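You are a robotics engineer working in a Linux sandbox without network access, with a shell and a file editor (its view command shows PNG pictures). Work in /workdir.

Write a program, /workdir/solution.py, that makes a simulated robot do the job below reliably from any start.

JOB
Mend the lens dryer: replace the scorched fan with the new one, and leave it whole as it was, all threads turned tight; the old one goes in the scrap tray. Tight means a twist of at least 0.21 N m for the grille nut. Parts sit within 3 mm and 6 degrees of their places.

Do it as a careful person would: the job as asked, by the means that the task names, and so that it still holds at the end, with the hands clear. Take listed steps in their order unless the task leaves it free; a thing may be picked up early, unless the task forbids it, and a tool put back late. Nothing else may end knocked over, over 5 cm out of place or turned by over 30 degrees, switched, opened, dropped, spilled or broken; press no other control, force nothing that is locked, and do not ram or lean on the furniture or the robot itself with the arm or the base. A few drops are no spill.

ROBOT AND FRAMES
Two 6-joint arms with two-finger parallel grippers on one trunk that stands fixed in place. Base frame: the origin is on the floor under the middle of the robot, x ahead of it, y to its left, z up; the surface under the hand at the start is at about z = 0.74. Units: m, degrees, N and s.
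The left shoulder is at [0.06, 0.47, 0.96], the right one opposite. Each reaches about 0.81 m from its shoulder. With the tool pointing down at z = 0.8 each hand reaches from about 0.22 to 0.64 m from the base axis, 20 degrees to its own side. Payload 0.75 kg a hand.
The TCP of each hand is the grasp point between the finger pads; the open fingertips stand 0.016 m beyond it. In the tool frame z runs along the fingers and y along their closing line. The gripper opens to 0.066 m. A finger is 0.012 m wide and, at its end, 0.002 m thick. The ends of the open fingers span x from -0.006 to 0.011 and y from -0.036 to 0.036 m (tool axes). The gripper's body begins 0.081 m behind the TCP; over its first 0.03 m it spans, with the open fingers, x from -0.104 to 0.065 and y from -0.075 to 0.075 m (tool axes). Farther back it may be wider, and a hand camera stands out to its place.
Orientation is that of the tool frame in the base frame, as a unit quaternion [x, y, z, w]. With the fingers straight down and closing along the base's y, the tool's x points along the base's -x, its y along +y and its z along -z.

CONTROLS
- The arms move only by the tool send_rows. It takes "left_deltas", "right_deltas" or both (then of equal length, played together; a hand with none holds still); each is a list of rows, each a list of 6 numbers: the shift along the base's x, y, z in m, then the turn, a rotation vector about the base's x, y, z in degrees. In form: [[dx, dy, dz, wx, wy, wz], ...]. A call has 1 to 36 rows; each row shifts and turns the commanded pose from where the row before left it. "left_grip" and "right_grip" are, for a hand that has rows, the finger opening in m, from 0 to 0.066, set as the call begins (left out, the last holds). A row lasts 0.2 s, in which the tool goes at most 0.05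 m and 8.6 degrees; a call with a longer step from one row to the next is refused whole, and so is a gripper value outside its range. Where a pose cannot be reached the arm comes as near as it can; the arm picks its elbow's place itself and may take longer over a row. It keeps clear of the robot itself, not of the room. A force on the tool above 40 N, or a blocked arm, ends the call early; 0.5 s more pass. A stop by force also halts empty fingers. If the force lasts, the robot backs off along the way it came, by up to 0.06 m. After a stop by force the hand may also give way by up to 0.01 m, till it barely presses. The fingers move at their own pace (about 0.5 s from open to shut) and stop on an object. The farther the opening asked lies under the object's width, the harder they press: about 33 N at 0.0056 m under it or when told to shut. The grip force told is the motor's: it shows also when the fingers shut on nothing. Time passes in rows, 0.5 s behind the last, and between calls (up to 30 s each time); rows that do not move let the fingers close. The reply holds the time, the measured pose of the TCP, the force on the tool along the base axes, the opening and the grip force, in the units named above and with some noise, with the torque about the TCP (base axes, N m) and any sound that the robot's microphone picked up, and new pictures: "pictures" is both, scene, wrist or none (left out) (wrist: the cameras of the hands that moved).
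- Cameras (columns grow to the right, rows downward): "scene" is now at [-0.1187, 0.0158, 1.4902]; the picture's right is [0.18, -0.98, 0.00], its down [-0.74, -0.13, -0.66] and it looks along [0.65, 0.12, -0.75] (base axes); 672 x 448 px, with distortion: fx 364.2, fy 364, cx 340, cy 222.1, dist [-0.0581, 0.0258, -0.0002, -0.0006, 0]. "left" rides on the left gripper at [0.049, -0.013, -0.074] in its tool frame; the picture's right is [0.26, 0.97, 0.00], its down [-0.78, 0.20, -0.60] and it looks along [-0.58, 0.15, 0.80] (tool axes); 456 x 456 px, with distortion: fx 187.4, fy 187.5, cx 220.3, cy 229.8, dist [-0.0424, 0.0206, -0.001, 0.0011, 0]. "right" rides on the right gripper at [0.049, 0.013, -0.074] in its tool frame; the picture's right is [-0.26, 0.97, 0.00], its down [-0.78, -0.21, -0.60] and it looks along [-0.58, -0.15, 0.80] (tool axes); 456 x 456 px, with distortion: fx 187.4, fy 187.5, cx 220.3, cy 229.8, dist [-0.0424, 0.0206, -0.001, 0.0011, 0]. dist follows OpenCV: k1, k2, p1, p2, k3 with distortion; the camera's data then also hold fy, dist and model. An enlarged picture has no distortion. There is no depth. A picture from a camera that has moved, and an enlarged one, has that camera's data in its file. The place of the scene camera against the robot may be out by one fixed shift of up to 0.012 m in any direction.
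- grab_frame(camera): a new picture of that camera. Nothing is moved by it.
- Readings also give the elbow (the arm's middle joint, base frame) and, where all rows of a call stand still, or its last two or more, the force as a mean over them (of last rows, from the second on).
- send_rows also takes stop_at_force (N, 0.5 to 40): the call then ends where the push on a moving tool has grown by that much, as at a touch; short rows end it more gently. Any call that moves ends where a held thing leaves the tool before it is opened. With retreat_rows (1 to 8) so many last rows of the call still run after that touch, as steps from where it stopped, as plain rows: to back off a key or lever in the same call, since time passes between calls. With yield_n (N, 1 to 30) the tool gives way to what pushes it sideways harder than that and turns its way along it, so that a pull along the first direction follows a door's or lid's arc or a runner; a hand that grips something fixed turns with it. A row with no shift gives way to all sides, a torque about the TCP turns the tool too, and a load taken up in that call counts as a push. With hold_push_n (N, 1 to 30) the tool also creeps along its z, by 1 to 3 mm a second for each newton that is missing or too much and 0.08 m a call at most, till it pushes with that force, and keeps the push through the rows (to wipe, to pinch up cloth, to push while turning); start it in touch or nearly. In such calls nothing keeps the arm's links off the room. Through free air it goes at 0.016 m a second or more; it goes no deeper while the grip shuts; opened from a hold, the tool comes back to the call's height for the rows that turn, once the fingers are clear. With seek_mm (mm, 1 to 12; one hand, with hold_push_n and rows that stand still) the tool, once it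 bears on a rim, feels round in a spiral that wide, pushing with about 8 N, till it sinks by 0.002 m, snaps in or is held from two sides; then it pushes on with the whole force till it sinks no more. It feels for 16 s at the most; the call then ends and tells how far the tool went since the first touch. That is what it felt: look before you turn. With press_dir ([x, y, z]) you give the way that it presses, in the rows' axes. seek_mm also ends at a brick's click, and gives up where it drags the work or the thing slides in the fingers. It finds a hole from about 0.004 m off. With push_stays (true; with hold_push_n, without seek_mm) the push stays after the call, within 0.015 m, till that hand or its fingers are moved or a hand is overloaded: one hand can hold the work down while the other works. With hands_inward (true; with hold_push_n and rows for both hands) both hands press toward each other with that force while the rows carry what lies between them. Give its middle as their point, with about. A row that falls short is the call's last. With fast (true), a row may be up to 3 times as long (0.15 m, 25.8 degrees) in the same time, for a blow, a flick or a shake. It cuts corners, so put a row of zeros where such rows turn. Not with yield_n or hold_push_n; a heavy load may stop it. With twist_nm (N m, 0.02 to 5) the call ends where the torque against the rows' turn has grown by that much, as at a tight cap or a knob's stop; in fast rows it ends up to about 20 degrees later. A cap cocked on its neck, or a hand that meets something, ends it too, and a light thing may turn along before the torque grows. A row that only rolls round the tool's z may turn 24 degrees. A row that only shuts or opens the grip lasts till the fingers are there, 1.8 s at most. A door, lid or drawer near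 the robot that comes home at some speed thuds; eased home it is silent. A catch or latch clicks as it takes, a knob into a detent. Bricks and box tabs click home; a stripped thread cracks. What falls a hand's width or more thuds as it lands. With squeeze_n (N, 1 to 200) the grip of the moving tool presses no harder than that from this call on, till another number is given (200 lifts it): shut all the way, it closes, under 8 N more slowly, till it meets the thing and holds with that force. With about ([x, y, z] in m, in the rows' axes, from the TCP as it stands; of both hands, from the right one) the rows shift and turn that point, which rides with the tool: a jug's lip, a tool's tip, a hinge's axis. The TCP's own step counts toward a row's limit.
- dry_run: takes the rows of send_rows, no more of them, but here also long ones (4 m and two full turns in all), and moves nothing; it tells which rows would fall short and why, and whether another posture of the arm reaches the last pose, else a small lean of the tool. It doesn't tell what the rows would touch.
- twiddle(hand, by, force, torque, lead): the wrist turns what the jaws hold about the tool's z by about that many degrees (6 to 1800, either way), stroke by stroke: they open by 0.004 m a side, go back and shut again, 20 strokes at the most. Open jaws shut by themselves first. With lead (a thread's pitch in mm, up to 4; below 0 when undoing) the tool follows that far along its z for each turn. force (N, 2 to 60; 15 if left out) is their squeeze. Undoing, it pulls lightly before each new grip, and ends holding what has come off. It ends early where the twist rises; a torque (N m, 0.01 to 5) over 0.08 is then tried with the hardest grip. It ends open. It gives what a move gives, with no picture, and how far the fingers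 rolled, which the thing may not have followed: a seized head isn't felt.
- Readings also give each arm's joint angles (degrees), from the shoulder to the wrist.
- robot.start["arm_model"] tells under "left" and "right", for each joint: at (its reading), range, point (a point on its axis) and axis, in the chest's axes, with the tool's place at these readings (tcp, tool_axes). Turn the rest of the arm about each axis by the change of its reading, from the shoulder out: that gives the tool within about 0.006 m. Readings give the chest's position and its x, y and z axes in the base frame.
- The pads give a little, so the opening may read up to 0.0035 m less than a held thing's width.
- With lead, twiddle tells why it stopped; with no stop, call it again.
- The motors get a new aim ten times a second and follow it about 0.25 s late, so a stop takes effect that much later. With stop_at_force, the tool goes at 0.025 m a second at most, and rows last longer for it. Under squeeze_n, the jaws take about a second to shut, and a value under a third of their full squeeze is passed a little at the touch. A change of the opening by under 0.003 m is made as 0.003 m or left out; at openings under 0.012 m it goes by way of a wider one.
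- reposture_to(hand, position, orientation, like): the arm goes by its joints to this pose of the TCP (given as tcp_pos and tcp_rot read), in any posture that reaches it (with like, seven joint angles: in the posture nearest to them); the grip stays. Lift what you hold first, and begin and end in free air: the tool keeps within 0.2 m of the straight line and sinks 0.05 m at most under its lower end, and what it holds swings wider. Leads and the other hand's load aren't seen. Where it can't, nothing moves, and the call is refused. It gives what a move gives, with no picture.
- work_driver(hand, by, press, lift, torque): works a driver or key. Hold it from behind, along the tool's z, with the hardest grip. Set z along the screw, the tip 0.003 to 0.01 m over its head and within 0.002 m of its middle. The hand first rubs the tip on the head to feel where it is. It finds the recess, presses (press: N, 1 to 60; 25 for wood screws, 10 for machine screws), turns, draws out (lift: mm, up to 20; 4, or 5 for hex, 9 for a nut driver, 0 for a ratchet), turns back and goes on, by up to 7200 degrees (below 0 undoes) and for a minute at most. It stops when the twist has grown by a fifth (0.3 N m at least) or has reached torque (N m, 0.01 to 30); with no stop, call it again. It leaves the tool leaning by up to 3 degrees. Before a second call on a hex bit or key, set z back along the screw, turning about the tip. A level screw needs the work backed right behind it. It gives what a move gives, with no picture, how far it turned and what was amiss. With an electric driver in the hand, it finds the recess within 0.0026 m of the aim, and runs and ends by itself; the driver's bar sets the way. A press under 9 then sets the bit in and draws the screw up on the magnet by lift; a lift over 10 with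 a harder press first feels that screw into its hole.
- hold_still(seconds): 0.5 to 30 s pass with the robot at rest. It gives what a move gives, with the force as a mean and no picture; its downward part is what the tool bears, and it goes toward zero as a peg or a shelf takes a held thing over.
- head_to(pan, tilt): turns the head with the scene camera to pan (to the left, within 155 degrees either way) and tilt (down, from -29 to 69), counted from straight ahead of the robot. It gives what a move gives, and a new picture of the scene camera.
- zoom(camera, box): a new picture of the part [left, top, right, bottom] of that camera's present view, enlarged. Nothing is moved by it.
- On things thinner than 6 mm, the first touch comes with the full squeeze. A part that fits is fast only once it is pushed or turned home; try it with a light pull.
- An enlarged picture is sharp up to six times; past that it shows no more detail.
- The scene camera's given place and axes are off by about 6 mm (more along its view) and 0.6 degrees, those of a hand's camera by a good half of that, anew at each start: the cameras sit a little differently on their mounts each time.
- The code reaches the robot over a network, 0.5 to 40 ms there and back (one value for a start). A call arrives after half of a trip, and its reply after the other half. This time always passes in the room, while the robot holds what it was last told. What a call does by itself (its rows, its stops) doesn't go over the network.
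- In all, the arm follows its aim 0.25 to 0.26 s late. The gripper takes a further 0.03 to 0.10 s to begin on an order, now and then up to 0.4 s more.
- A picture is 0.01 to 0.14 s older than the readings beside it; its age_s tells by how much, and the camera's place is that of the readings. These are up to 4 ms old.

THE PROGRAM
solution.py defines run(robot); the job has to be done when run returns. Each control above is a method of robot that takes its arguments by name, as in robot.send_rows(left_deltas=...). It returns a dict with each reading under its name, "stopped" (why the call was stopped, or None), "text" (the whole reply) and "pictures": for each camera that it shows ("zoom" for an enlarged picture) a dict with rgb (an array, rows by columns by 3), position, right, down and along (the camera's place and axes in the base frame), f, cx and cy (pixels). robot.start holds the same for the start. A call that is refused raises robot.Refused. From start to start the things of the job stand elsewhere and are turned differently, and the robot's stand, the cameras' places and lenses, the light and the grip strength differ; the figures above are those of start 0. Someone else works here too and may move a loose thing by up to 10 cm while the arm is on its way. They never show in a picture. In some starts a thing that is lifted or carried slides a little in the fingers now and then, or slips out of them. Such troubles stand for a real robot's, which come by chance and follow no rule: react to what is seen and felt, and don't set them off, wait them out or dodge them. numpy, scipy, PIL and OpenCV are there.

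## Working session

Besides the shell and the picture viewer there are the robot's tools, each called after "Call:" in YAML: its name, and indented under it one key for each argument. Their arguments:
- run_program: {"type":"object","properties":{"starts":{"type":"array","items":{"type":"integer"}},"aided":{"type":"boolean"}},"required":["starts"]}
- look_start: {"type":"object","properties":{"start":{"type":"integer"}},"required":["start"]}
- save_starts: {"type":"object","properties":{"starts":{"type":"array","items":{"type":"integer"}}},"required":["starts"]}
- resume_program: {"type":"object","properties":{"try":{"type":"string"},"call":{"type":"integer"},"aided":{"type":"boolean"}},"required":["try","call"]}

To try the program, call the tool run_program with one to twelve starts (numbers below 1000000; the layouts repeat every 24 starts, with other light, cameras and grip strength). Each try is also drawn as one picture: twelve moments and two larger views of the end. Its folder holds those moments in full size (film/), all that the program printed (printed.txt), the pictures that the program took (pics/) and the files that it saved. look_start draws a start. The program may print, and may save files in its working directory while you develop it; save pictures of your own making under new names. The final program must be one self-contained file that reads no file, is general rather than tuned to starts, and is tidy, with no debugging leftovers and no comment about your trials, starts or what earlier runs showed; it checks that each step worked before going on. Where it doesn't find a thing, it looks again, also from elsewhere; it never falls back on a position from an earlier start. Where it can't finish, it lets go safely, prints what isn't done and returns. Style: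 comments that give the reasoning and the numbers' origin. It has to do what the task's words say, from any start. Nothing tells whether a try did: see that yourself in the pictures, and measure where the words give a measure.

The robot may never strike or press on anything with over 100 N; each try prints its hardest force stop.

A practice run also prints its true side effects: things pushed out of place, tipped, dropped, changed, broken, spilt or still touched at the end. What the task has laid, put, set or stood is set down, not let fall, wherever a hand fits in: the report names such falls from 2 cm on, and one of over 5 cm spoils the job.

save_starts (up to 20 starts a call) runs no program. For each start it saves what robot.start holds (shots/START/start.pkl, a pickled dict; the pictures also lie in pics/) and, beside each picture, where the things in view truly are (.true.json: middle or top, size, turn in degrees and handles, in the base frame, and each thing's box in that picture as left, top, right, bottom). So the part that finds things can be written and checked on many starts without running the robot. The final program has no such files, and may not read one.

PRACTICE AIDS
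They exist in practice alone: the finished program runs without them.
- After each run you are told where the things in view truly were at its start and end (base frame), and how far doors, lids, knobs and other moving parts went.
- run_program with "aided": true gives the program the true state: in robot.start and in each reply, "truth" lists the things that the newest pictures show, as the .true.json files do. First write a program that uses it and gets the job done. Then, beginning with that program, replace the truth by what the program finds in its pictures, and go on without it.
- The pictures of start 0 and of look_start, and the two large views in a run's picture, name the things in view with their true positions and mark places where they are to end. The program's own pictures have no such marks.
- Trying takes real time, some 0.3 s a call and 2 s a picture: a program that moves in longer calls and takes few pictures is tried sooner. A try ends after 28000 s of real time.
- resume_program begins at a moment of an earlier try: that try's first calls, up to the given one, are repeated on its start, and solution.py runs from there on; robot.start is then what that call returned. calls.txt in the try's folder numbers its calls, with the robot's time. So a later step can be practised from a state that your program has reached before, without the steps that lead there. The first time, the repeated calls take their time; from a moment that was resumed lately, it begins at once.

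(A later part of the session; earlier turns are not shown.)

```bash
cd /workdir/dev; sed -n 255,470p job.py
```

```text
        fits = [found for found in fits if found.share > 0.45 and self.is_free(part, camera @ found.T)]
        return sorted(fits, key=lambda found: -found.count * found.share)

    def confirm(self, part, fits, first_camera, picture, camera):
        """The pose, out of the fits from one side, that an enlarged picture from another side bears out; or None."""
        slack = np.diag(np.repeat([5 * MM, 3 * DEG], 3) ** 2)
        pairs = [(first, fit(picture, [(part.solids, np.eye(4))], inv(camera) @ first_camera @ first.T, first.cov + slack,
                             self.bodies([part], camera), 25, part.middle)) for first in fits]
        first, second = max(pairs, key=lambda pair: sum(found.count * found.share ** 2 for found in pair))
        note('   confirm', len(fits), '%.2f/%d %.2f/%d' % (first.share, first.count, second.share, second.count))
        if second.share < 0.45 or second.count < 40:
            return None
        if part in self.nuts and is_flipped(picture, second.T):
            return camera @ second.T @ frame(UP * 18.5 * MM, turn([np.pi, 0, 0]))
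        return camera @ second.T

    def inspect(self, part, point):
        """Look for a lost part near a point, from two sides, since one outline leaves a slant's sense open."""
        picture, camera = self.look_down(point, -60 * DEG).shot()
        fits = self.candidates(part, point, picture, camera)
        if not fits:
            return False
        point = apply(camera @ fits[0].T, part.middle)
        pose = self.confirm(part, fits, camera, *self.look_down(point, 60 * DEG).shot(point))
        if pose is None:
            return False
        part.turn_out(pose)
        note('  ', tag(), 'located', part.name, apply(pose, part.middle) / MM, 'axis', pose[:3, 2] * 100, part.askew, truth_of(part.name, point))
        return True

    def see(self, thing, doubt=8 * MM, but=None):
        """Measure a thing under the hand, and the part in the hand."""
        picture, camera = self.arm.shot()
        if self.held:
            self.see_held(picture, camera)
        lean = 4 if not self.arm.calibrated else 2 if thing.askew else 0.4 if thing is self.base else 1
        found = self.match(thing, picture, camera, thing.pose, doubt, lean * DEG, but)
        note_see(self, thing, found, camera)
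        if found.share < self.least_share(thing):
            if thing in self.parts:
                thing.lose(thing.pose)
            raise Trouble(f"the {thing.name} is not where it was")
        thing.put(camera @ found.T)
        return picture, camera

    def see_held(self, picture, camera):
        arm, part, fits = self.arm, self.held, []
        for slip, swing, radius in (2 * MM, 2 * DEG, 12), (6 * MM, 10 * DEG, 30):
            fits.append(fit(picture, [(part.solids, np.eye(4))], inv(arm.mount) @ self.hold, [slip] * 3 + [swing] * 3,
                            self.bodies([part], camera), radius, apply(inv(self.hold), PAD)))
            if fits[-1].share > 0.7:
                break
        found = fits[-1] if fits[-1].share > fits[0].share + 0.15 else fits[0]
        note_held(self, found)
        if found.share < 0.4:
            raise Trouble(f"the {part.name} does not lie in the fingers as it should")
        self.hold = arm.mount @ found.T

    def is_seated(self, part):
        """Whether the part lies on its studs or shaft, no higher than at the lift that it should have."""
        picture, camera = self.see(self.base, but=part)
        seat, cant = self.base.pose @ part.on_base(), 3 * DEG if part in self.plates else 0.2 * DEG
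        found = fit(picture, [(part.solids, np.eye(4))], inv(camera) @ seat,
                    [0.5 * MM, 0.5 * MM, 5 * MM, 0.2 * DEG, cant, 0.2 * DEG], self.bodies([part], camera))
        offset = inv(seat) @ camera @ found.T
        note('      lift %.2f cant %.1f (%.2f)' % (offset[2, 3] / MM, offset[0, 2] / DEG, found.share), offset[:2, 3] / MM, part.name)
        return found.share > 0.5 and np.linalg.norm(offset[:2, 3]) < 3 * MM and apply(offset, part.holes)[:, 2].max() < part.play

    # Choosing arms, grasps and places

    def clearance(self, points, without):
        gap = (lookup(self.leeway, points) + 0.35 * (points[:, 2] - TABLE)).min()
        for solids, T in self.bodies(without):
            local = apply(inv(T), points)
            for solid in solids:
                low = local[local[:, 2] < solid.z1 + gap]
                if len(low):
                    gap = min(gap, solid.distance(low).min())
        return gap

    def approach(self, arm, part, grasp, place):
        """The cost and the tool's pose of the best way to hold the part so at that place."""
        on_base = place[2, 3] > TABLE + 20 * MM
        rise = max(on_base * (TABLE + part.tip - place[2, 3] + 5 * MM), 10 * MM)
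        best = np.inf, None
        for yaw in np.arange(0, 360, 15) * DEG if part.round else [0]:
            tool = place @ frame(yaw=yaw) @ grasp
            roll, lean = arm.polar(tool)[3], lean_of(tool)
            stretch = arm.stretch(raised(tool, rise)) + (0 if on_base else 10 * MM)
            cost = np.exp(stretch / (15 * MM)) + lean / (15 * DEG) + (roll / (150 * DEG)) ** 2
            if (stretch < (0 if on_base else 25 * MM) and arm.bend(tool) > 19 * DEG and lean < LEAN + 3 * DEG
                    and abs(roll) + lean < 170 * DEG and cost < best[0]):
                points = apply(tool, hand_points(part.opening))
                gap = self.clearance(points, [part])
                cost += 3 * np.exp(-gap / (10 * MM))
                if gap > 0 and points[:, 2].min() > TABLE - 2 * MM and points[:, 0].min() > TRUNK and cost < best[0]:
                    best = cost, tool
        return best

    def tool_for(self, arm, part, grasp, place):
        tool = self.approach(arm, part, grasp, place)[1]
        if tool is None:
            raise Trouble(f"the {arm.side} hand cannot hold the {part.name} at {place[:2, 3].round(2)}")
        return tool

    def choose(self, part, *places, leans=None):
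        """The arm and grasp that suit all the places best, or None."""
        options = [(sum(self.approach(arm, part, grasp, place)[0] for place in places), arm, grasp)
                   for arm in self.arms for grasp in part.grasps(leans or part.leans)]
        cost, arm, grasp = min(options, key=lambda option: option[0])
        return (arm, grasp) if np.isfinite(cost) else None

    def free_spot(self, part, R, users):
        """The pose, turned so, on the bare table near the dryer where each (arm, grasp) of the users can hold the part."""
        cells = CELLS[::5, ::5].reshape(-1, 3)
        rims = cells[:, None] + np.vstack([part.outline, part.outline / 2]) @ R.T
        room = lookup(self.room, rims).min(1) + 10 * MM
        for solids, T in self.bodies([part]):
            for shape in solids[0].shapes:
                room = np.minimum(room, shape.distance(apply(inv(T), rims.reshape(-1, 3))).reshape(len(cells), -1).min(1))
        remote = (np.linalg.norm(cells[:, :2] - self.base.pose[:2, 3], axis=1) + 5 * np.maximum(45 * MM - room, 0)) / (40 * MM)
        best = np.inf, None
        for k in np.argsort(remote):
            if room[k] > 20 * MM and remote[k] < best[0]:
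                place = frame(cells[k]) @ part.lying(R)
                cost = remote[k] + sum(self.approach(arm, part, grasp, place)[0] for arm, grasp in users)
                if cost < best[0]:
                    best = cost, place
        if best[1] is None:
            raise Trouble(f"there is no room to lay the {part.name} down")
        return best[1]

    # Handling

    def park(self, arm):
        if not arm.parked:
            arm.travel(frame([0.3, arm.shoulder[1], 1.0], tool_down(0)), TRAVEL_LEVEL)
            arm.parked = True

    def take_turn(self, arm):
        """Only one arm at a time is over the table."""
        if arm is not self.arm:
            self.park(self.arm)
        self.arm, arm.parked = arm, False

    def hover(self, arm, tool, thing, **options):
        """Bring the hand over a tool pose, above all that stands there, and look at the thing."""
        self.take_turn(arm)
        near = np.linalg.norm((tool - arm.pose)[:2, 3]) < 0.13
        arm.travel(raised(tool, LOOK_LEVEL - tool[2, 3]), LOOK_LEVEL if near else TRAVEL_LEVEL, **options)
        if thing:
            self.see(thing, 25 * MM)

    def register(self, arm):
        """A first look at the dryer ties this arm's readings to the places that the head has seen."""
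        if not arm.calibrated:
            place = self.base.upright(self.base.pose)
            R = tool_down(arm.facing(place[:3, 3]))
            self.hover(arm, frame(place[:3, 3] + 30 * MM * R[:, 0], R), self.base)
            arm.calibrate(place @ inv(self.base.pose) @ arm.pose)
            note('   offsets', arm.offsets / DEG, arm.shift / MM)
            self.base.put(place)

    def grip(self, part, tool):
        arm = self.arm
        if not arm.settle(tool, PAD, 1.2 * MM):
            raise Trouble(f"the fingers met something on their way to the {part.name}")
        arm.relax()
        arm.nudge(grip=0)
        if abs(arm.width - part.width) > 3.5 * MM:
            part.lose(self.place_of(part))
            raise Trouble(f"the fingers did not close on the {part.name}")
        arm.least_width = part.width - 4 * MM

    def take(self, part):
        self.hold, self.held = inv(self.arm.pose) @ self.place_of(part), part
        show(self.arm, 'gripped')
        part.fitted, part.lift = self.place_of(part)[2, 3] > TABLE + 25 * MM, part.first_lift
        if part.fitted:
            self.draw_off(part)
        part.fitted, part.askew, part.pose = False, False, None

    def let_go(self, part):
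        self.arm.nudge(grip=part.opening)
        self.held = None

    def come_down(self, part, thing, goal):
        """Lower the open fingers round the part; the goal is worked out anew after each look."""
        arm = self.arm
        for height in 22 * MM, 0:
            if np.linalg.norm((goal() - arm.pose)[:2, 3]) > 8 * MM:
                arm.move(raised(goal(), arm.pose[2, 3] - goal()[2, 3]))
            arm.move(raised(goal(), height), 0.1 if height else 0.03)
            if height:
                self.see(thing)

    def pick(self, part, arm, grasp):
        thing = self.base if part.fitted else part
        tool = self.tool_for(arm, part, grasp, self.place_of(part))
        grasp = inv(self.place_of(part)) @ tool
        self.hover(arm, tool, None if part.askew else thing, grip=part.opening)
        self.come_down(part, thing, lambda: self.place_of(part) @ grasp)
        self.grip(part, self.place_of(part) @ grasp)
        self.take(part)

    def draw_off(self, part):
        """Lift the held part off its studs or shaft, and see that the dryer has not come up with it."""
        arm = self.arm
        clear = lambda: self.over_tips(part).max()
        for _ in range(12):
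            if clear() > 3 * MM or arm.force[2] < -16:
                break
            arm.slide(min(5 * MM - clear(), 12 * MM))
            show(arm, 'draw')
        self.see(self.base)
        note_rel(self, 'drawn')
```

```bash
cd /workdir/dev; cat arm.py table.py devlib.py; cat s.sh o.sh
```

```text
def tool_down(heading):
    """Tool axes with the fingers down and the hand camera looking along the heading."""
    return turn(UP * heading) @ np.diag([-1.0, 1.0, -1.0])


def heading_of(v):
    return np.arctan2(v[1], v[0])


def lean_of(tool):
    """The angle between a tool's fingers and straight down."""
    return np.arccos(np.clip(-tool[2, 2], -1, 1))


def raised(T, dz):
    return frame(UP * dz) @ T


def between(A, B, share):
    return frame(A[:3, 3] + share * (B[:3, 3] - A[:3, 3]), turn(share * rotvec(B[:3, :3] @ A[:3, :3].T)) @ A[:3, :3])


def easing(seconds):
    """The share of the way done after each row of 0.2 s, slower at both ends."""
    count = int(np.ceil(seconds / 0.2)) + 1
    pace = np.minimum(np.minimum(np.arange(count), np.arange(count)[::-1]) + 1, 2.5)
    return np.cumsum(pace) / pace.sum()


class Trouble(Exception):
    """A step did not come off; the job looks at the table afresh and goes on from what it finds."""


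class Arm:
    JOINTS = [0, 1, 3, 4, 5, 6]
    HAND, REACH = 0.2, 0.601
    SLACK = np.array([0.1, 0.25, 0.25, 0.15, 0.3, 0.3]) * DEG

    def __init__(self, robot, side):
        self.robot, self.side = robot, side
        model, chest = robot.start["arm_model"][side], np.array(robot.start["chest position"])
        self.rest = np.array(model["at"])[self.JOINTS] * DEG
        self.limits = np.array(model["range"])[self.JOINTS] * DEG
        self.points = np.array(model["point"])[self.JOINTS] + chest
        self.axes = unit(np.array(model["axis"])[self.JOINTS])
        self.tool = frame(model["tcp"] + chest, Rotation.from_matrix(np.transpose(model["tool_axes"])).as_matrix())
        self.shoulder = self.points[1]
        self.shift, self.offsets, self.bias = np.zeros(3), np.zeros(6), np.zeros(6)
        self.read(robot.start)
        self.forget()
        self.parked, self.calibrated, self.least_width = False, False, 0.0
        data = robot.start["pictures"][side]
        self.white = white_point(data["rgb"])
        self.lens = Picture(data, self.white)
        self.mount = fit_mount([(self.lens, self.width)], inv(self.pose) @ self.lens.told)[0]

    def shot(self, close_on=None):
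        """A picture of the hand's camera, whole or enlarged round a point, and that camera's pose."""
        camera = self.pose @ self.mount
        if close_on is None:
            data = self.robot.grab_frame(camera=self.side)["pictures"][self.side]
        else:
            half = self.lens.width // 5
            middle = np.clip(self.lens.project(apply(inv(camera), close_on)), half, 4 * half).astype(int)
            data = self.robot.zoom(camera=self.side, box=np.r_[middle - half, middle + half].tolist())["pictures"]["zoom"]
        picture = Picture(data, self.white)
        hide_fingers(picture, self.mount, self.width)
        return picture, camera

    def chain(self, q):
        """The tool's pose as it would be read at these joint angles, and each joint's axis and point."""
        T, axes, points = np.eye(4), [], []
        for axis, point, angle in zip(self.axes, self.points, q - self.rest):
            axes.append(T[:3, :3] @ axis)
            points.append(apply(T, point))
            R = turn(axis * angle)
            T = T @ frame(point - R @ point, R)
        return T @ self.tool, np.array(axes), np.array(points)

    def jacobian(self, q, point=(0, 0, 0)):
        T, axes, points = self.chain(q)
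        return T, np.vstack([np.cross(axes, apply(T, point) - points).T, axes.T])

    def solve(self, goal, q):
        for _ in range(40):
            T, J = self.jacobian(q)
            miss = np.r_[goal[:3, 3] - T[:3, 3], rotvec(goal[:3, :3] @ T[:3, :3].T)]
            if np.abs(miss).max() < 1e-6:
                return q
            step = np.linalg.solve(J.T @ J + 1e-8 * np.eye(6), J.T @ miss)
            q = q + step / max(1, np.abs(step).max() / 0.3)
        raise Trouble(f"the {self.side} hand does not reach {goal[:3, 3].round(3)}")

    def sag(self, q):
        T, axes, points = self.chain(q)
        torque = np.zeros(6)
        for joints, mass, at in ((2, 0.17, points[2]), (3, 0.69, points[4]), (6, 0.7, apply(T, [0, 0, -0.1]))):
            torque[:joints] += (np.cross(at - points, -9.81 * mass * UP) * axes).sum(1)[:joints]
        return torque * [0, 0.003, 0.0022, 0.008, 0.011, 0]

    def friction(self, q):
        """How far an aim has to lead each joint to move it; that grows with the joint's load."""
        return np.array([0.27, 0.08, 0.15, 0.15, 0, 0.23]) * DEG + np.abs(self.sag(q)) * [0, 0.56, 0.75, 0, 0, 0]

    def read(self, reply):
        self.reply = reply
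        value = lambda name: np.array(reply[f"{self.side}_{name}"])
        q = value("joint angles")[self.JOINTS] * DEG
        T, J = self.jacobian(q)
        miss = np.r_[value("tcp_pos") - T[:3, 3], rotvec(Rotation.from_quat(value("tcp_rot")).as_matrix() @ T[:3, :3].T)]
        weight = 1 / np.repeat([0.12 * MM, 0.06 * DEG], 3)
        A = J * weight[:, None]
        self.q = q + np.linalg.solve(A.T @ A + np.eye(6) / (0.035 * DEG) ** 2, A.T @ (weight * miss))
        self.force, self.torque, self.width = value("contact_force"), value("torque"), float(value("width"))
        self.twist = -self.torque @ T[:3, 2]

    @property
    def pose(self):
        return frame(self.shift) @ self.chain(self.q + self.offsets)[0]

    def calibrate(self, pose):
        """Take the tool's true pose: its turn from the read one goes to the wrist's joints, the rest is a shift."""
        self.shift = np.zeros(3)
        for _ in range(4):
            T, J = self.jacobian(self.q + self.offsets)
            self.offsets[3:] += np.linalg.solve(J[3:, 3:], rotvec(pose[:3, :3] @ T[:3, :3].T))
        self.shift, self.calibrated = (pose - self.pose)[:3, 3], True

    def joints_for(self, pose, near):
        return self.solve(frame(-self.shift) @ pose, near + self.offsets) - self.offsets

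    def send(self, rows, grip=None, **options):
        options[f"{self.side}_deltas"] = (np.array(rows) / [1, 1, 1, DEG, DEG, DEG]).tolist()
        if grip is not None:
            options[f"{self.side}_grip"], self.least_width = float(grip), 0.0
        self.read(self.robot.send_rows(**options))
        if self.reply["stopped"]:
            self.forget()
            if "twist_nm" not in options:
                raise Trouble(f"the {self.side} arm was stopped: {self.reply['stopped']}")
        if f"{self.side} hand out of reach" in self.reply["text"]:
            self.forget()
            raise Trouble(f"the {self.side} hand did not get where it was sent")
        if self.least_width and self.width < self.least_width:
            self.least_width = 0.0
            raise Trouble(f"the {self.side} hand has lost its hold")
        return self.reply["stopped"]

    def play(self, aims, **options):
        poses = [self.chain(aim)[0] for aim in [self.aim] + aims]
        rows = []
        for A, B in zip(poses, poses[1:]):
            row = np.r_[B[:3, 3] - A[:3, 3], rotvec(B[:3, :3] @ A[:3, :3].T)]
            pieces = 1 + int(max(np.linalg.norm(row[:3]) / 0.049, np.linalg.norm(row[3:]) / (8.5 * DEG)))
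            rows += [row / pieces] * pieces
        self.aim = aims[-1]
        for k in range(0, len(rows), 36):
            self.send(rows[k:k + 36], **options)

    def forget(self):
        self.aim, self.wound = self.q - self.sag(self.q), np.zeros(6)

    def wind(self):
        """How far the aim leads each joint. In free air friction bounds that, which mends a lost aim."""
        lead = self.aim - self.q + self.sag(self.q)
        bound = self.friction(self.q) + self.SLACK
        wind = np.clip(lead - self.bias, -bound, bound)
        self.bias = lead - wind
        return wind

    def relax(self, **options):
        """Take the lead out of the aim, so that the hand neither creeps on nor drags what it is about to grip."""
        self.wound = np.zeros(6)
        return self.play([self.aim - self.wind() * [1, 1, 1, 0, 0, 0]], **options)

    def anchor(self):
        self.aim, self.bias = self.aim - self.bias, np.zeros(6)
        T = self.chain(self.aim)[0]
        self.read(self.robot.reposture_to(hand=self.side, position=T[:3, 3].tolist(),
                                          orientation=Rotation.from_matrix(T[:3, :3]).as_quat().tolist(),
                                          like=np.insert(self.aim / DEG, 2, 0).tolist()))

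    def roll(self, angle, rise=0.0, step=15 * DEG, **options):
        """Turn the wrist's last joint alone, anticlockwise as seen from above."""
        axis = -self.chain(self.aim)[0][:3, 2]
        return self.nudge(axis * rise, axis * angle, int(np.ceil(abs(angle) / step)), **options)

    def follow(self, path, **options):
        wind, aims = self.wind(), []
        for before, q in zip([self.q] + path, path):
            wind = np.clip(wind + 2.5 * (q - before), -self.friction(q), self.friction(q))
            aims.append(q - self.sag(q) + self.bias + wind)
        self.wound = wind
        return self.play(aims, **options)

    def slide(self, rise, speed=0.025, **options):
        """Straight up or down with no regard to where the hand has got to: for a hand that a stud guides."""
        count = int(np.ceil(abs(rise) / speed / 0.2))
        before, aims = self.q, [self.aim]
        for k in range(1, count + 1):
            q = self.joints_for(raised(self.pose, rise * k / count), before)
            wound = np.clip(self.wound + 2.5 * (q - before), -self.friction(q), self.friction(q))
            aims.append(aims[-1] + q - before - self.sag(q) + self.sag(before) + wound - self.wound)
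            before, self.wound = q, wound
        return self.play(aims[1:], **options)

    def move(self, goal, speed=0.1, **options):
        """A straight line to the goal, easing in and out."""
        start = self.pose
        seconds = max(np.linalg.norm(goal[:3, 3] - start[:3, 3]) / speed,
                      np.linalg.norm(rotvec(goal[:3, :3] @ start[:3, :3].T)) / (35 * DEG))
        path = [self.q]
        for share in easing(seconds):
            path.append(self.joints_for(self.eased(between(start, goal, share)), path[-1]))
        return self.follow(path[1:], **options)

    def wrist(self, pose):
        """The wrist's centre, counted from the shoulder."""
        return pose[:3, 3] - self.shift - self.HAND * pose[:3, 2] - self.shoulder

    def stretch(self, pose):
        """How far the wrist's centre would lie beyond the arm's reach."""
        return np.linalg.norm(self.wrist(pose)) - self.REACH

    def bend(self, pose):
        """How far the hand points under the forearm's line. With both in line, the wrist's joints would whirl."""
        wrist = self.wrist(pose)
        slope = np.arcsin(unit(wrist)[2]) - np.arccos(min(np.linalg.norm(wrist) / self.REACH, 1))
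        return np.arcsin(np.clip(turn(UP * heading_of(wrist)) @ [np.sin(slope), 0, -np.cos(slope)] @ pose[:3, 2], -1, 1))

    def facing(self, point):
        return heading_of(point - self.shoulder)

    def eased(self, pose):
        """The pose, leant outward about the TCP as far as it takes to reach it."""
        lean = turn(turn(UP * self.facing(pose[:3, 3])) @ [0, -0.5 * DEG, 0])
        for _ in range(90):
            if self.stretch(pose) < 0:
                break
            pose = frame(pose[:3, 3], lean @ pose[:3, :3])
        return pose

    def polar(self, pose):
        """Bearing, radius and height about the shoulder; then roll and lean, counted from that bearing."""
        offset, bearing = pose[:3, 3] - self.shoulder, self.facing(pose[:3, 3])
        R = turn(-UP * bearing) @ pose[:3, :3]
        lean = unit(np.cross(R[:, 2], UP)) * lean_of(pose)
        return np.r_[bearing, np.hypot(*offset[:2]), pose[2, 3], heading_of(-turn(-lean) @ R[:, 0]), lean[:2]]

    def travel(self, goal, level, **options):
        """Up to the level, round the shoulder and down again: the wrist never passes the end of its roll."""
        first, last = self.polar(self.pose), self.polar(goal)
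        corners = np.array([first, first, last, last])
        corners[1:3, 2] = np.maximum(corners[1:3, 2], level)
        path = [self.q]
        for a, b in zip(corners, corners[1:]):
            seconds = (np.abs(b - a) / [30 * DEG, 0.2, 0.15, 36 * DEG, 20 * DEG, 20 * DEG]).max()
            for share in easing(seconds) if seconds else ():
                bearing, radius, z, roll, *lean = a + share * (b - a)
                pose = frame(self.shoulder * [1, 1, 0], yaw=bearing) @ frame([radius, 0, z], turn(lean + [0]) @ tool_down(roll))
                path.append(self.joints_for(self.eased(pose), path[-1]))
        return self.follow(path[1:], **options)

    def nudge(self, shift=(0, 0, 0), spin=(0, 0, 0), rows=1, **options):
        """Shift and turn the aim itself: for moves in touch with something."""
        row = np.r_[shift, spin] / rows
        for _ in range(rows):
            T = self.chain(self.aim)[0]
            self.aim = self.solve(frame(T[:3, 3] + row[:3], turn(row[3:]) @ T[:3, :3]), self.aim)
        return self.send([row] * rows, **options)

    def steer(self, goal, point, sink=0.0, **options):
        """Bring a point of the tool over its place in the goal, by the nearly frictionless wrist alone."""
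        pose, J = self.pose, self.jacobian(self.q + self.offsets, point)[1]
        miss = np.r_[apply(goal, point) - apply(pose, point), rotvec(goal[:3, :3] @ pose[:3, :3].T)]
        step = np.r_[0, 0, 0, np.linalg.solve(J[np.ix_([0, 1, 5], [3, 4, 5])], miss[[0, 1, 5]])]
        step += np.linalg.solve(J, [0, 0, -sink, 0, 0, 0])
        wind, friction = self.wind(), self.friction(self.q)
        bound = np.maximum(friction, np.abs(wind))
        lead = np.where(friction > 0, np.clip(wind + 2.5 * step, -bound, bound) - wind, 0)
        self.wound = np.clip(wind + lead, -friction, friction)
        return self.play([self.aim + step + lead], **options)

    def settle(self, goal, point, tolerance):
        """Bring a point of the tool to its place in the goal, in free air. It tells whether the air was free."""
        for _ in range(8):
            if self.force[2] > 10:
                return False
            pose = self.pose
            miss, spin = apply(goal, point) - apply(pose, point), rotvec(goal[:3, :3] @ pose[:3, :3].T)
            if np.linalg.norm(miss[:2]) > 3.5 * MM or abs(miss[2]) > 1.8 * MM or np.linalg.norm(spin[:2]) > 1.2 * DEG:
                self.move(goal, 0.03)
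            elif np.linalg.norm(miss[:2]) > tolerance or abs(spin[2]) > tolerance / 0.1:
                self.steer(goal, point)
            else:
                break
        return True


TABLE = 0.74
CELL = 2.5 * MM
CELLS = np.stack(np.meshgrid(np.arange(0.1, 0.8, CELL), np.arange(-0.55, 0.62, CELL), [TABLE], indexing="ij"), -1)[:, :, 0]


def top_view(picture, camera, height=0.0):
    """The tones over the table as seen from above, with the brightness counted from the table's."""
    uv = picture.project(apply(inv(camera), CELLS + height * UP))
    view, shown = picture.sample(picture.tones, uv), picture.shows(uv)
    view[..., 0] -= np.percentile(view[shown, 0], 60)
    return view, shown


def blobs(picture, camera, solid, height):
    """The places, at a height over the table, that look like a patch of the solid's colour and size; best first."""
    view, shown = top_view(picture, camera, height + (solid.z0 + solid.z1) / 2)
    odds = np.exp(-0.5 * (((view[..., None, :] - COLOUR_MEAN[[solid.colour, 0]]) / COLOUR_SPREAD[[solid.colour, 0]]) ** 2).sum(-1))
    like = shown * odds[..., 0] / (odds.sum(-1) + 0.03)
    radius = (solid.shapes[0].r + solid.shapes[0].b) / CELL
    score = cv2.GaussianBlur(like, (0, 0), 0.7 * radius) - cv2.GaussianBlur(like, (0, 0), 1.5 * radius)
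    peaks = (score > 0.03) & (score == cv2.dilate(score, np.ones((int(radius) | 1,) * 2)))
    return CELLS[peaks][np.argsort(-score[peaks])] + height * UP


def room_in(mask):
    """Each cell's distance from the mask's border: above 0 inside, below 0 outside."""
    inside, outside = (cv2.distanceTransform(np.uint8(m), cv2.DIST_L2, 5) for m in (mask, ~mask))
    return np.clip(inside - outside, -400, 400) * CELL


def lookup(grid, points):
    index = np.round((points[..., :2] - CELLS[0, 0, :2]) / CELL).astype(int)
    index = np.clip(index, 0, np.array(grid.shape) - 1)
    return grid[index[..., 0], index[..., 1]]


def hulls(mask):
    filled = np.zeros(mask.shape, np.uint8)
    for contour in cv2.findContours(np.uint8(mask), cv2.RETR_EXTERNAL, cv2.CHAIN_APPROX_SIMPLE)[0]:
        cv2.fillConvexPoly(filled, cv2.convexHull(contour), 1)
    return filled > 0


def map_table(picture, camera, bodies):
    """Two maps: the room on the bare table, and the distance from whatever stands on it besides the bodies."""
    view, shown = top_view(picture, camera)
    slope = np.hypot(*np.gradient(cv2.GaussianBlur(view[..., 0], (0, 0), 1.0)))
    plain = shown & (slope < 0.025) & (view[..., 0] > -0.6) & (np.hypot(view[..., 1], view[..., 2]) < 0.06)
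    _, labels, sizes, _ = cv2.connectedComponentsWithStats(np.uint8(room_in(plain) > 15 * MM))
    bare = room_in((labels > 0) & (sizes[labels, cv2.CC_STAT_AREA] * CELL ** 2 > 0.02)) > -15 * MM
    rays = unit(apply(inv(camera), CELLS[::2, ::2]))
    depth, _ = first_hit([(solids, inv(camera) @ T) for solids, T in bodies], rays.reshape(-1, 3))
    known = cv2.resize(np.uint8(np.isfinite(depth)).reshape(rays.shape[:2]), bare.shape[::-1]) > 0
    strange = hulls(bare) & ~bare & (room_in(known) < -20 * MM)
    strange = hulls(room_in(room_in(strange) > 20 * MM) > -20 * MM)
    return room_in(bare), room_in(~strange)


import pickle, time, os, traceback, sys, copy
np.set_printoptions(precision=1, suppress=True, linewidth=200, floatmode='fixed')
LOG = []; SNAP = {}; JOB = []
def things_of(j): return [j.base, j.tray] + j.parts
def dumps():
    if not JOB: return None
    j = JOB[0]; T = things_of(j)
    rest = {k: v for k, v in j.__dict__.items() if k not in ('robot', 'arms', 'arm', 'held', 'base', 'tray', 'old', 'new', 'plates', 'nuts', 'parts', 'room', 'leeway')}
    return pickle.dumps(dict(arms=[{k: v for k, v in a.__dict__.items() if k not in ('robot', 'reply', 'lens', 'play')} for a in j.arms], arm=j.arms.index(j.arm),
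        held=T.index(j.held) if j.held else None, things=[{k: v for k, v in t.__dict__.items() if k not in ('solids', 'outline')} for t in T], rest=rest))
def restore(robot, d, n, start=None):
    S = pickle.load(open('/workdir/runs/%s/snap.pkl' % d, 'rb'))
    class R0: start = S['start']; Refused = Exception
    j = Job(R0); s = pickle.loads(S[n]); j.robot = robot; T = things_of(j)
    for a, x in zip(j.arms, s['arms']):
        a.__dict__.update(x); a.robot = robot
        if a.side + '_tcp_pos' in (start or robot.start): a.read(start or robot.start)
        if 'skew' in x: P = a.chain(a.q)[0]; a.calibrate(frame(P[:3, 3] + a.shift, a.skew @ P[:3, :3]))
    for t, x in zip(T, s['things']): t.__dict__.update(x)
    j.__dict__.update(s['rest']); j.arm = j.arms[s['arm']]; j.held = None if s['held'] is None else T[s['held']]
    j.room, j.leeway = S['maps']; SNAP['start'] = S['start']
    return j
def resume(robot, d, n):
    j = restore(robot, d, n); LOG.extend([('none', {}, {})] * n); JOB.append(j); return j
def note(*a): print(*a)
def tag(): return '#%d' % (len(LOG) - 1)
def truth_of(name, near=None):
    ts = [t for t in (LOG[-1][2].get('truth', []) if LOG else []) if 'centre' in t and t['name'].startswith(name.replace('first ','').replace('second ',''))]
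    if near is not None: ts.sort(key=lambda t: np.linalg.norm(np.array(t['centre'])[:2] - near[:2]))
    return ' true %s y%s t%s' % (np.array(ts[0]['centre']) * 1000, ts[0].get('yaw'), ts[0].get('tilt')) if ts else ''
def note_see(j, thing, f, cam):
    T = cam @ f.T
    print('  ', tag(), 'see', thing.name, '%.2f/%d' % (f.share, f.count), (T[:3, 3] - UP * TABLE) / MM, 'y%.1f' % (heading_of(T[:3, 0]) / DEG), 'tilt', T[:2, 2] / DEG, truth_of(thing.name, T[:3, 3]))
def note_held(j, f):
    H = j.arm.mount @ f.T; p = apply(inv(j.hold), PAD)
    print('  ', tag(), 'held', j.held.name, '%.2f/%d' % (f.share, f.count), 'pad at', (apply(H, apply(inv(j.hold), PAD)) - PAD) / MM, rotvec(H[:3, :3] @ j.hold[:3, :3].T) / DEG, 'org', H[:3, 3] / MM, 'ax', H[:2, 2] / DEG)
def note_rel(j, t):
    T = inv(j.base.pose @ j.held.seat) @ j.place_of(j.held); h = j.held.holes
    print('  ', tag(), t, ((apply(T, h) - h) / MM).ravel(), 'tilt', T[:2, 2] / DEG, 'F', j.arm.force, 'w%.1f' % (j.arm.width / MM))
def note_step(j, step): print(tag(), 'STEP', step[0].__name__, step[1].name, 't%.0f' % j.arm.reply['time'])
class Rec:
    def __init__(s, robot):
        s._r = robot; s.start = dict(robot.start); s.Refused = robot.Refused; LOG.append(('start', {}, s.start)); SNAP['start'] = s.start
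    def __getattr__(s, name):
        def f(**k):
            o = getattr(s._r, name)(**k); LOG.append((name, k, o)); SNAP[len(LOG) - 1] = dumps()
            ex = [l for l in o['text'].split('\n') if l.strip() and not l.startswith(('left', 'right', 'time', 'chest', 'head', 'pictures', 'truth', 'stops so far'))]
            if ex and name not in ('zoom', 'grab_frame', 'head_to'): print('  #%d !! %s:' % (len(LOG) - 1, name), ' | '.join(ex)[:300])
            return o
        return f
def show(arm, t=''):
    T = arm.pose
    print('  ', tag(), t, arm.side[0], T[:3, 3] / MM, 'tilt', T[:2, 2] / DEG, 'az %.1f' % (heading_of(-T[:3, 0]) / DEG), 'F', arm.force, 'Tz %.2f' % arm.torque[2], 'w %.1f' % (arm.width / MM))
def main(robot):
    JOB.append(Job(robot)); JOB[0].run()
def run(robot):
    r = Rec(robot); sys.stdout = open('out.txt', 'w', buffering=1)
    try: main(r); robot.head_to(pan=25, tilt=52)
    except Exception: print('\n'.join(l for l in traceback.format_exc().split('\n') if l.strip(' ~^'))[-500:])
    finally:
        if JOB: SNAP['maps'] = JOB[0].room, JOB[0].leeway
        pickle.dump(LOG, open('log.pkl', 'wb')); pickle.dump(SNAP, open('snap.pkl', 'wb'))
#!/bin/bash
# s.sh RUN : one line of steps, and the troubles of each try
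for d in /workdir/runs/$1*; do echo "== $(basename $d) $(grep -c STEP $d/out.txt) steps, $(grep -c entered $d/out.txt) entries; $(grep -E 'END' $d/out.txt)"; grep -E -A1 'TROUBLE' $d/out.txt | grep -v '^--' | paste - - | sed 's/TROUBLE\tLooking afresh, since//' | cut -c1-130; grep -A12 -E 'Traceback|File "' $d/out.txt | tail -4 | cut -c1-200; done
#!/bin/bash
# o.sh RUN from to : the printed lines between two call numbers
awk -v a=$2 -v b=$3 '{ if (match($0,/#[0-9]+/)) n=substr($0,RSTART+1,RLENGTH-1)+0; if (n>=a && n<=b) print }' /workdir/runs/$1*/out.txt | tr -s ' ' | sed 's/\[ /[/g' | cut -c1-${4:-135}
```

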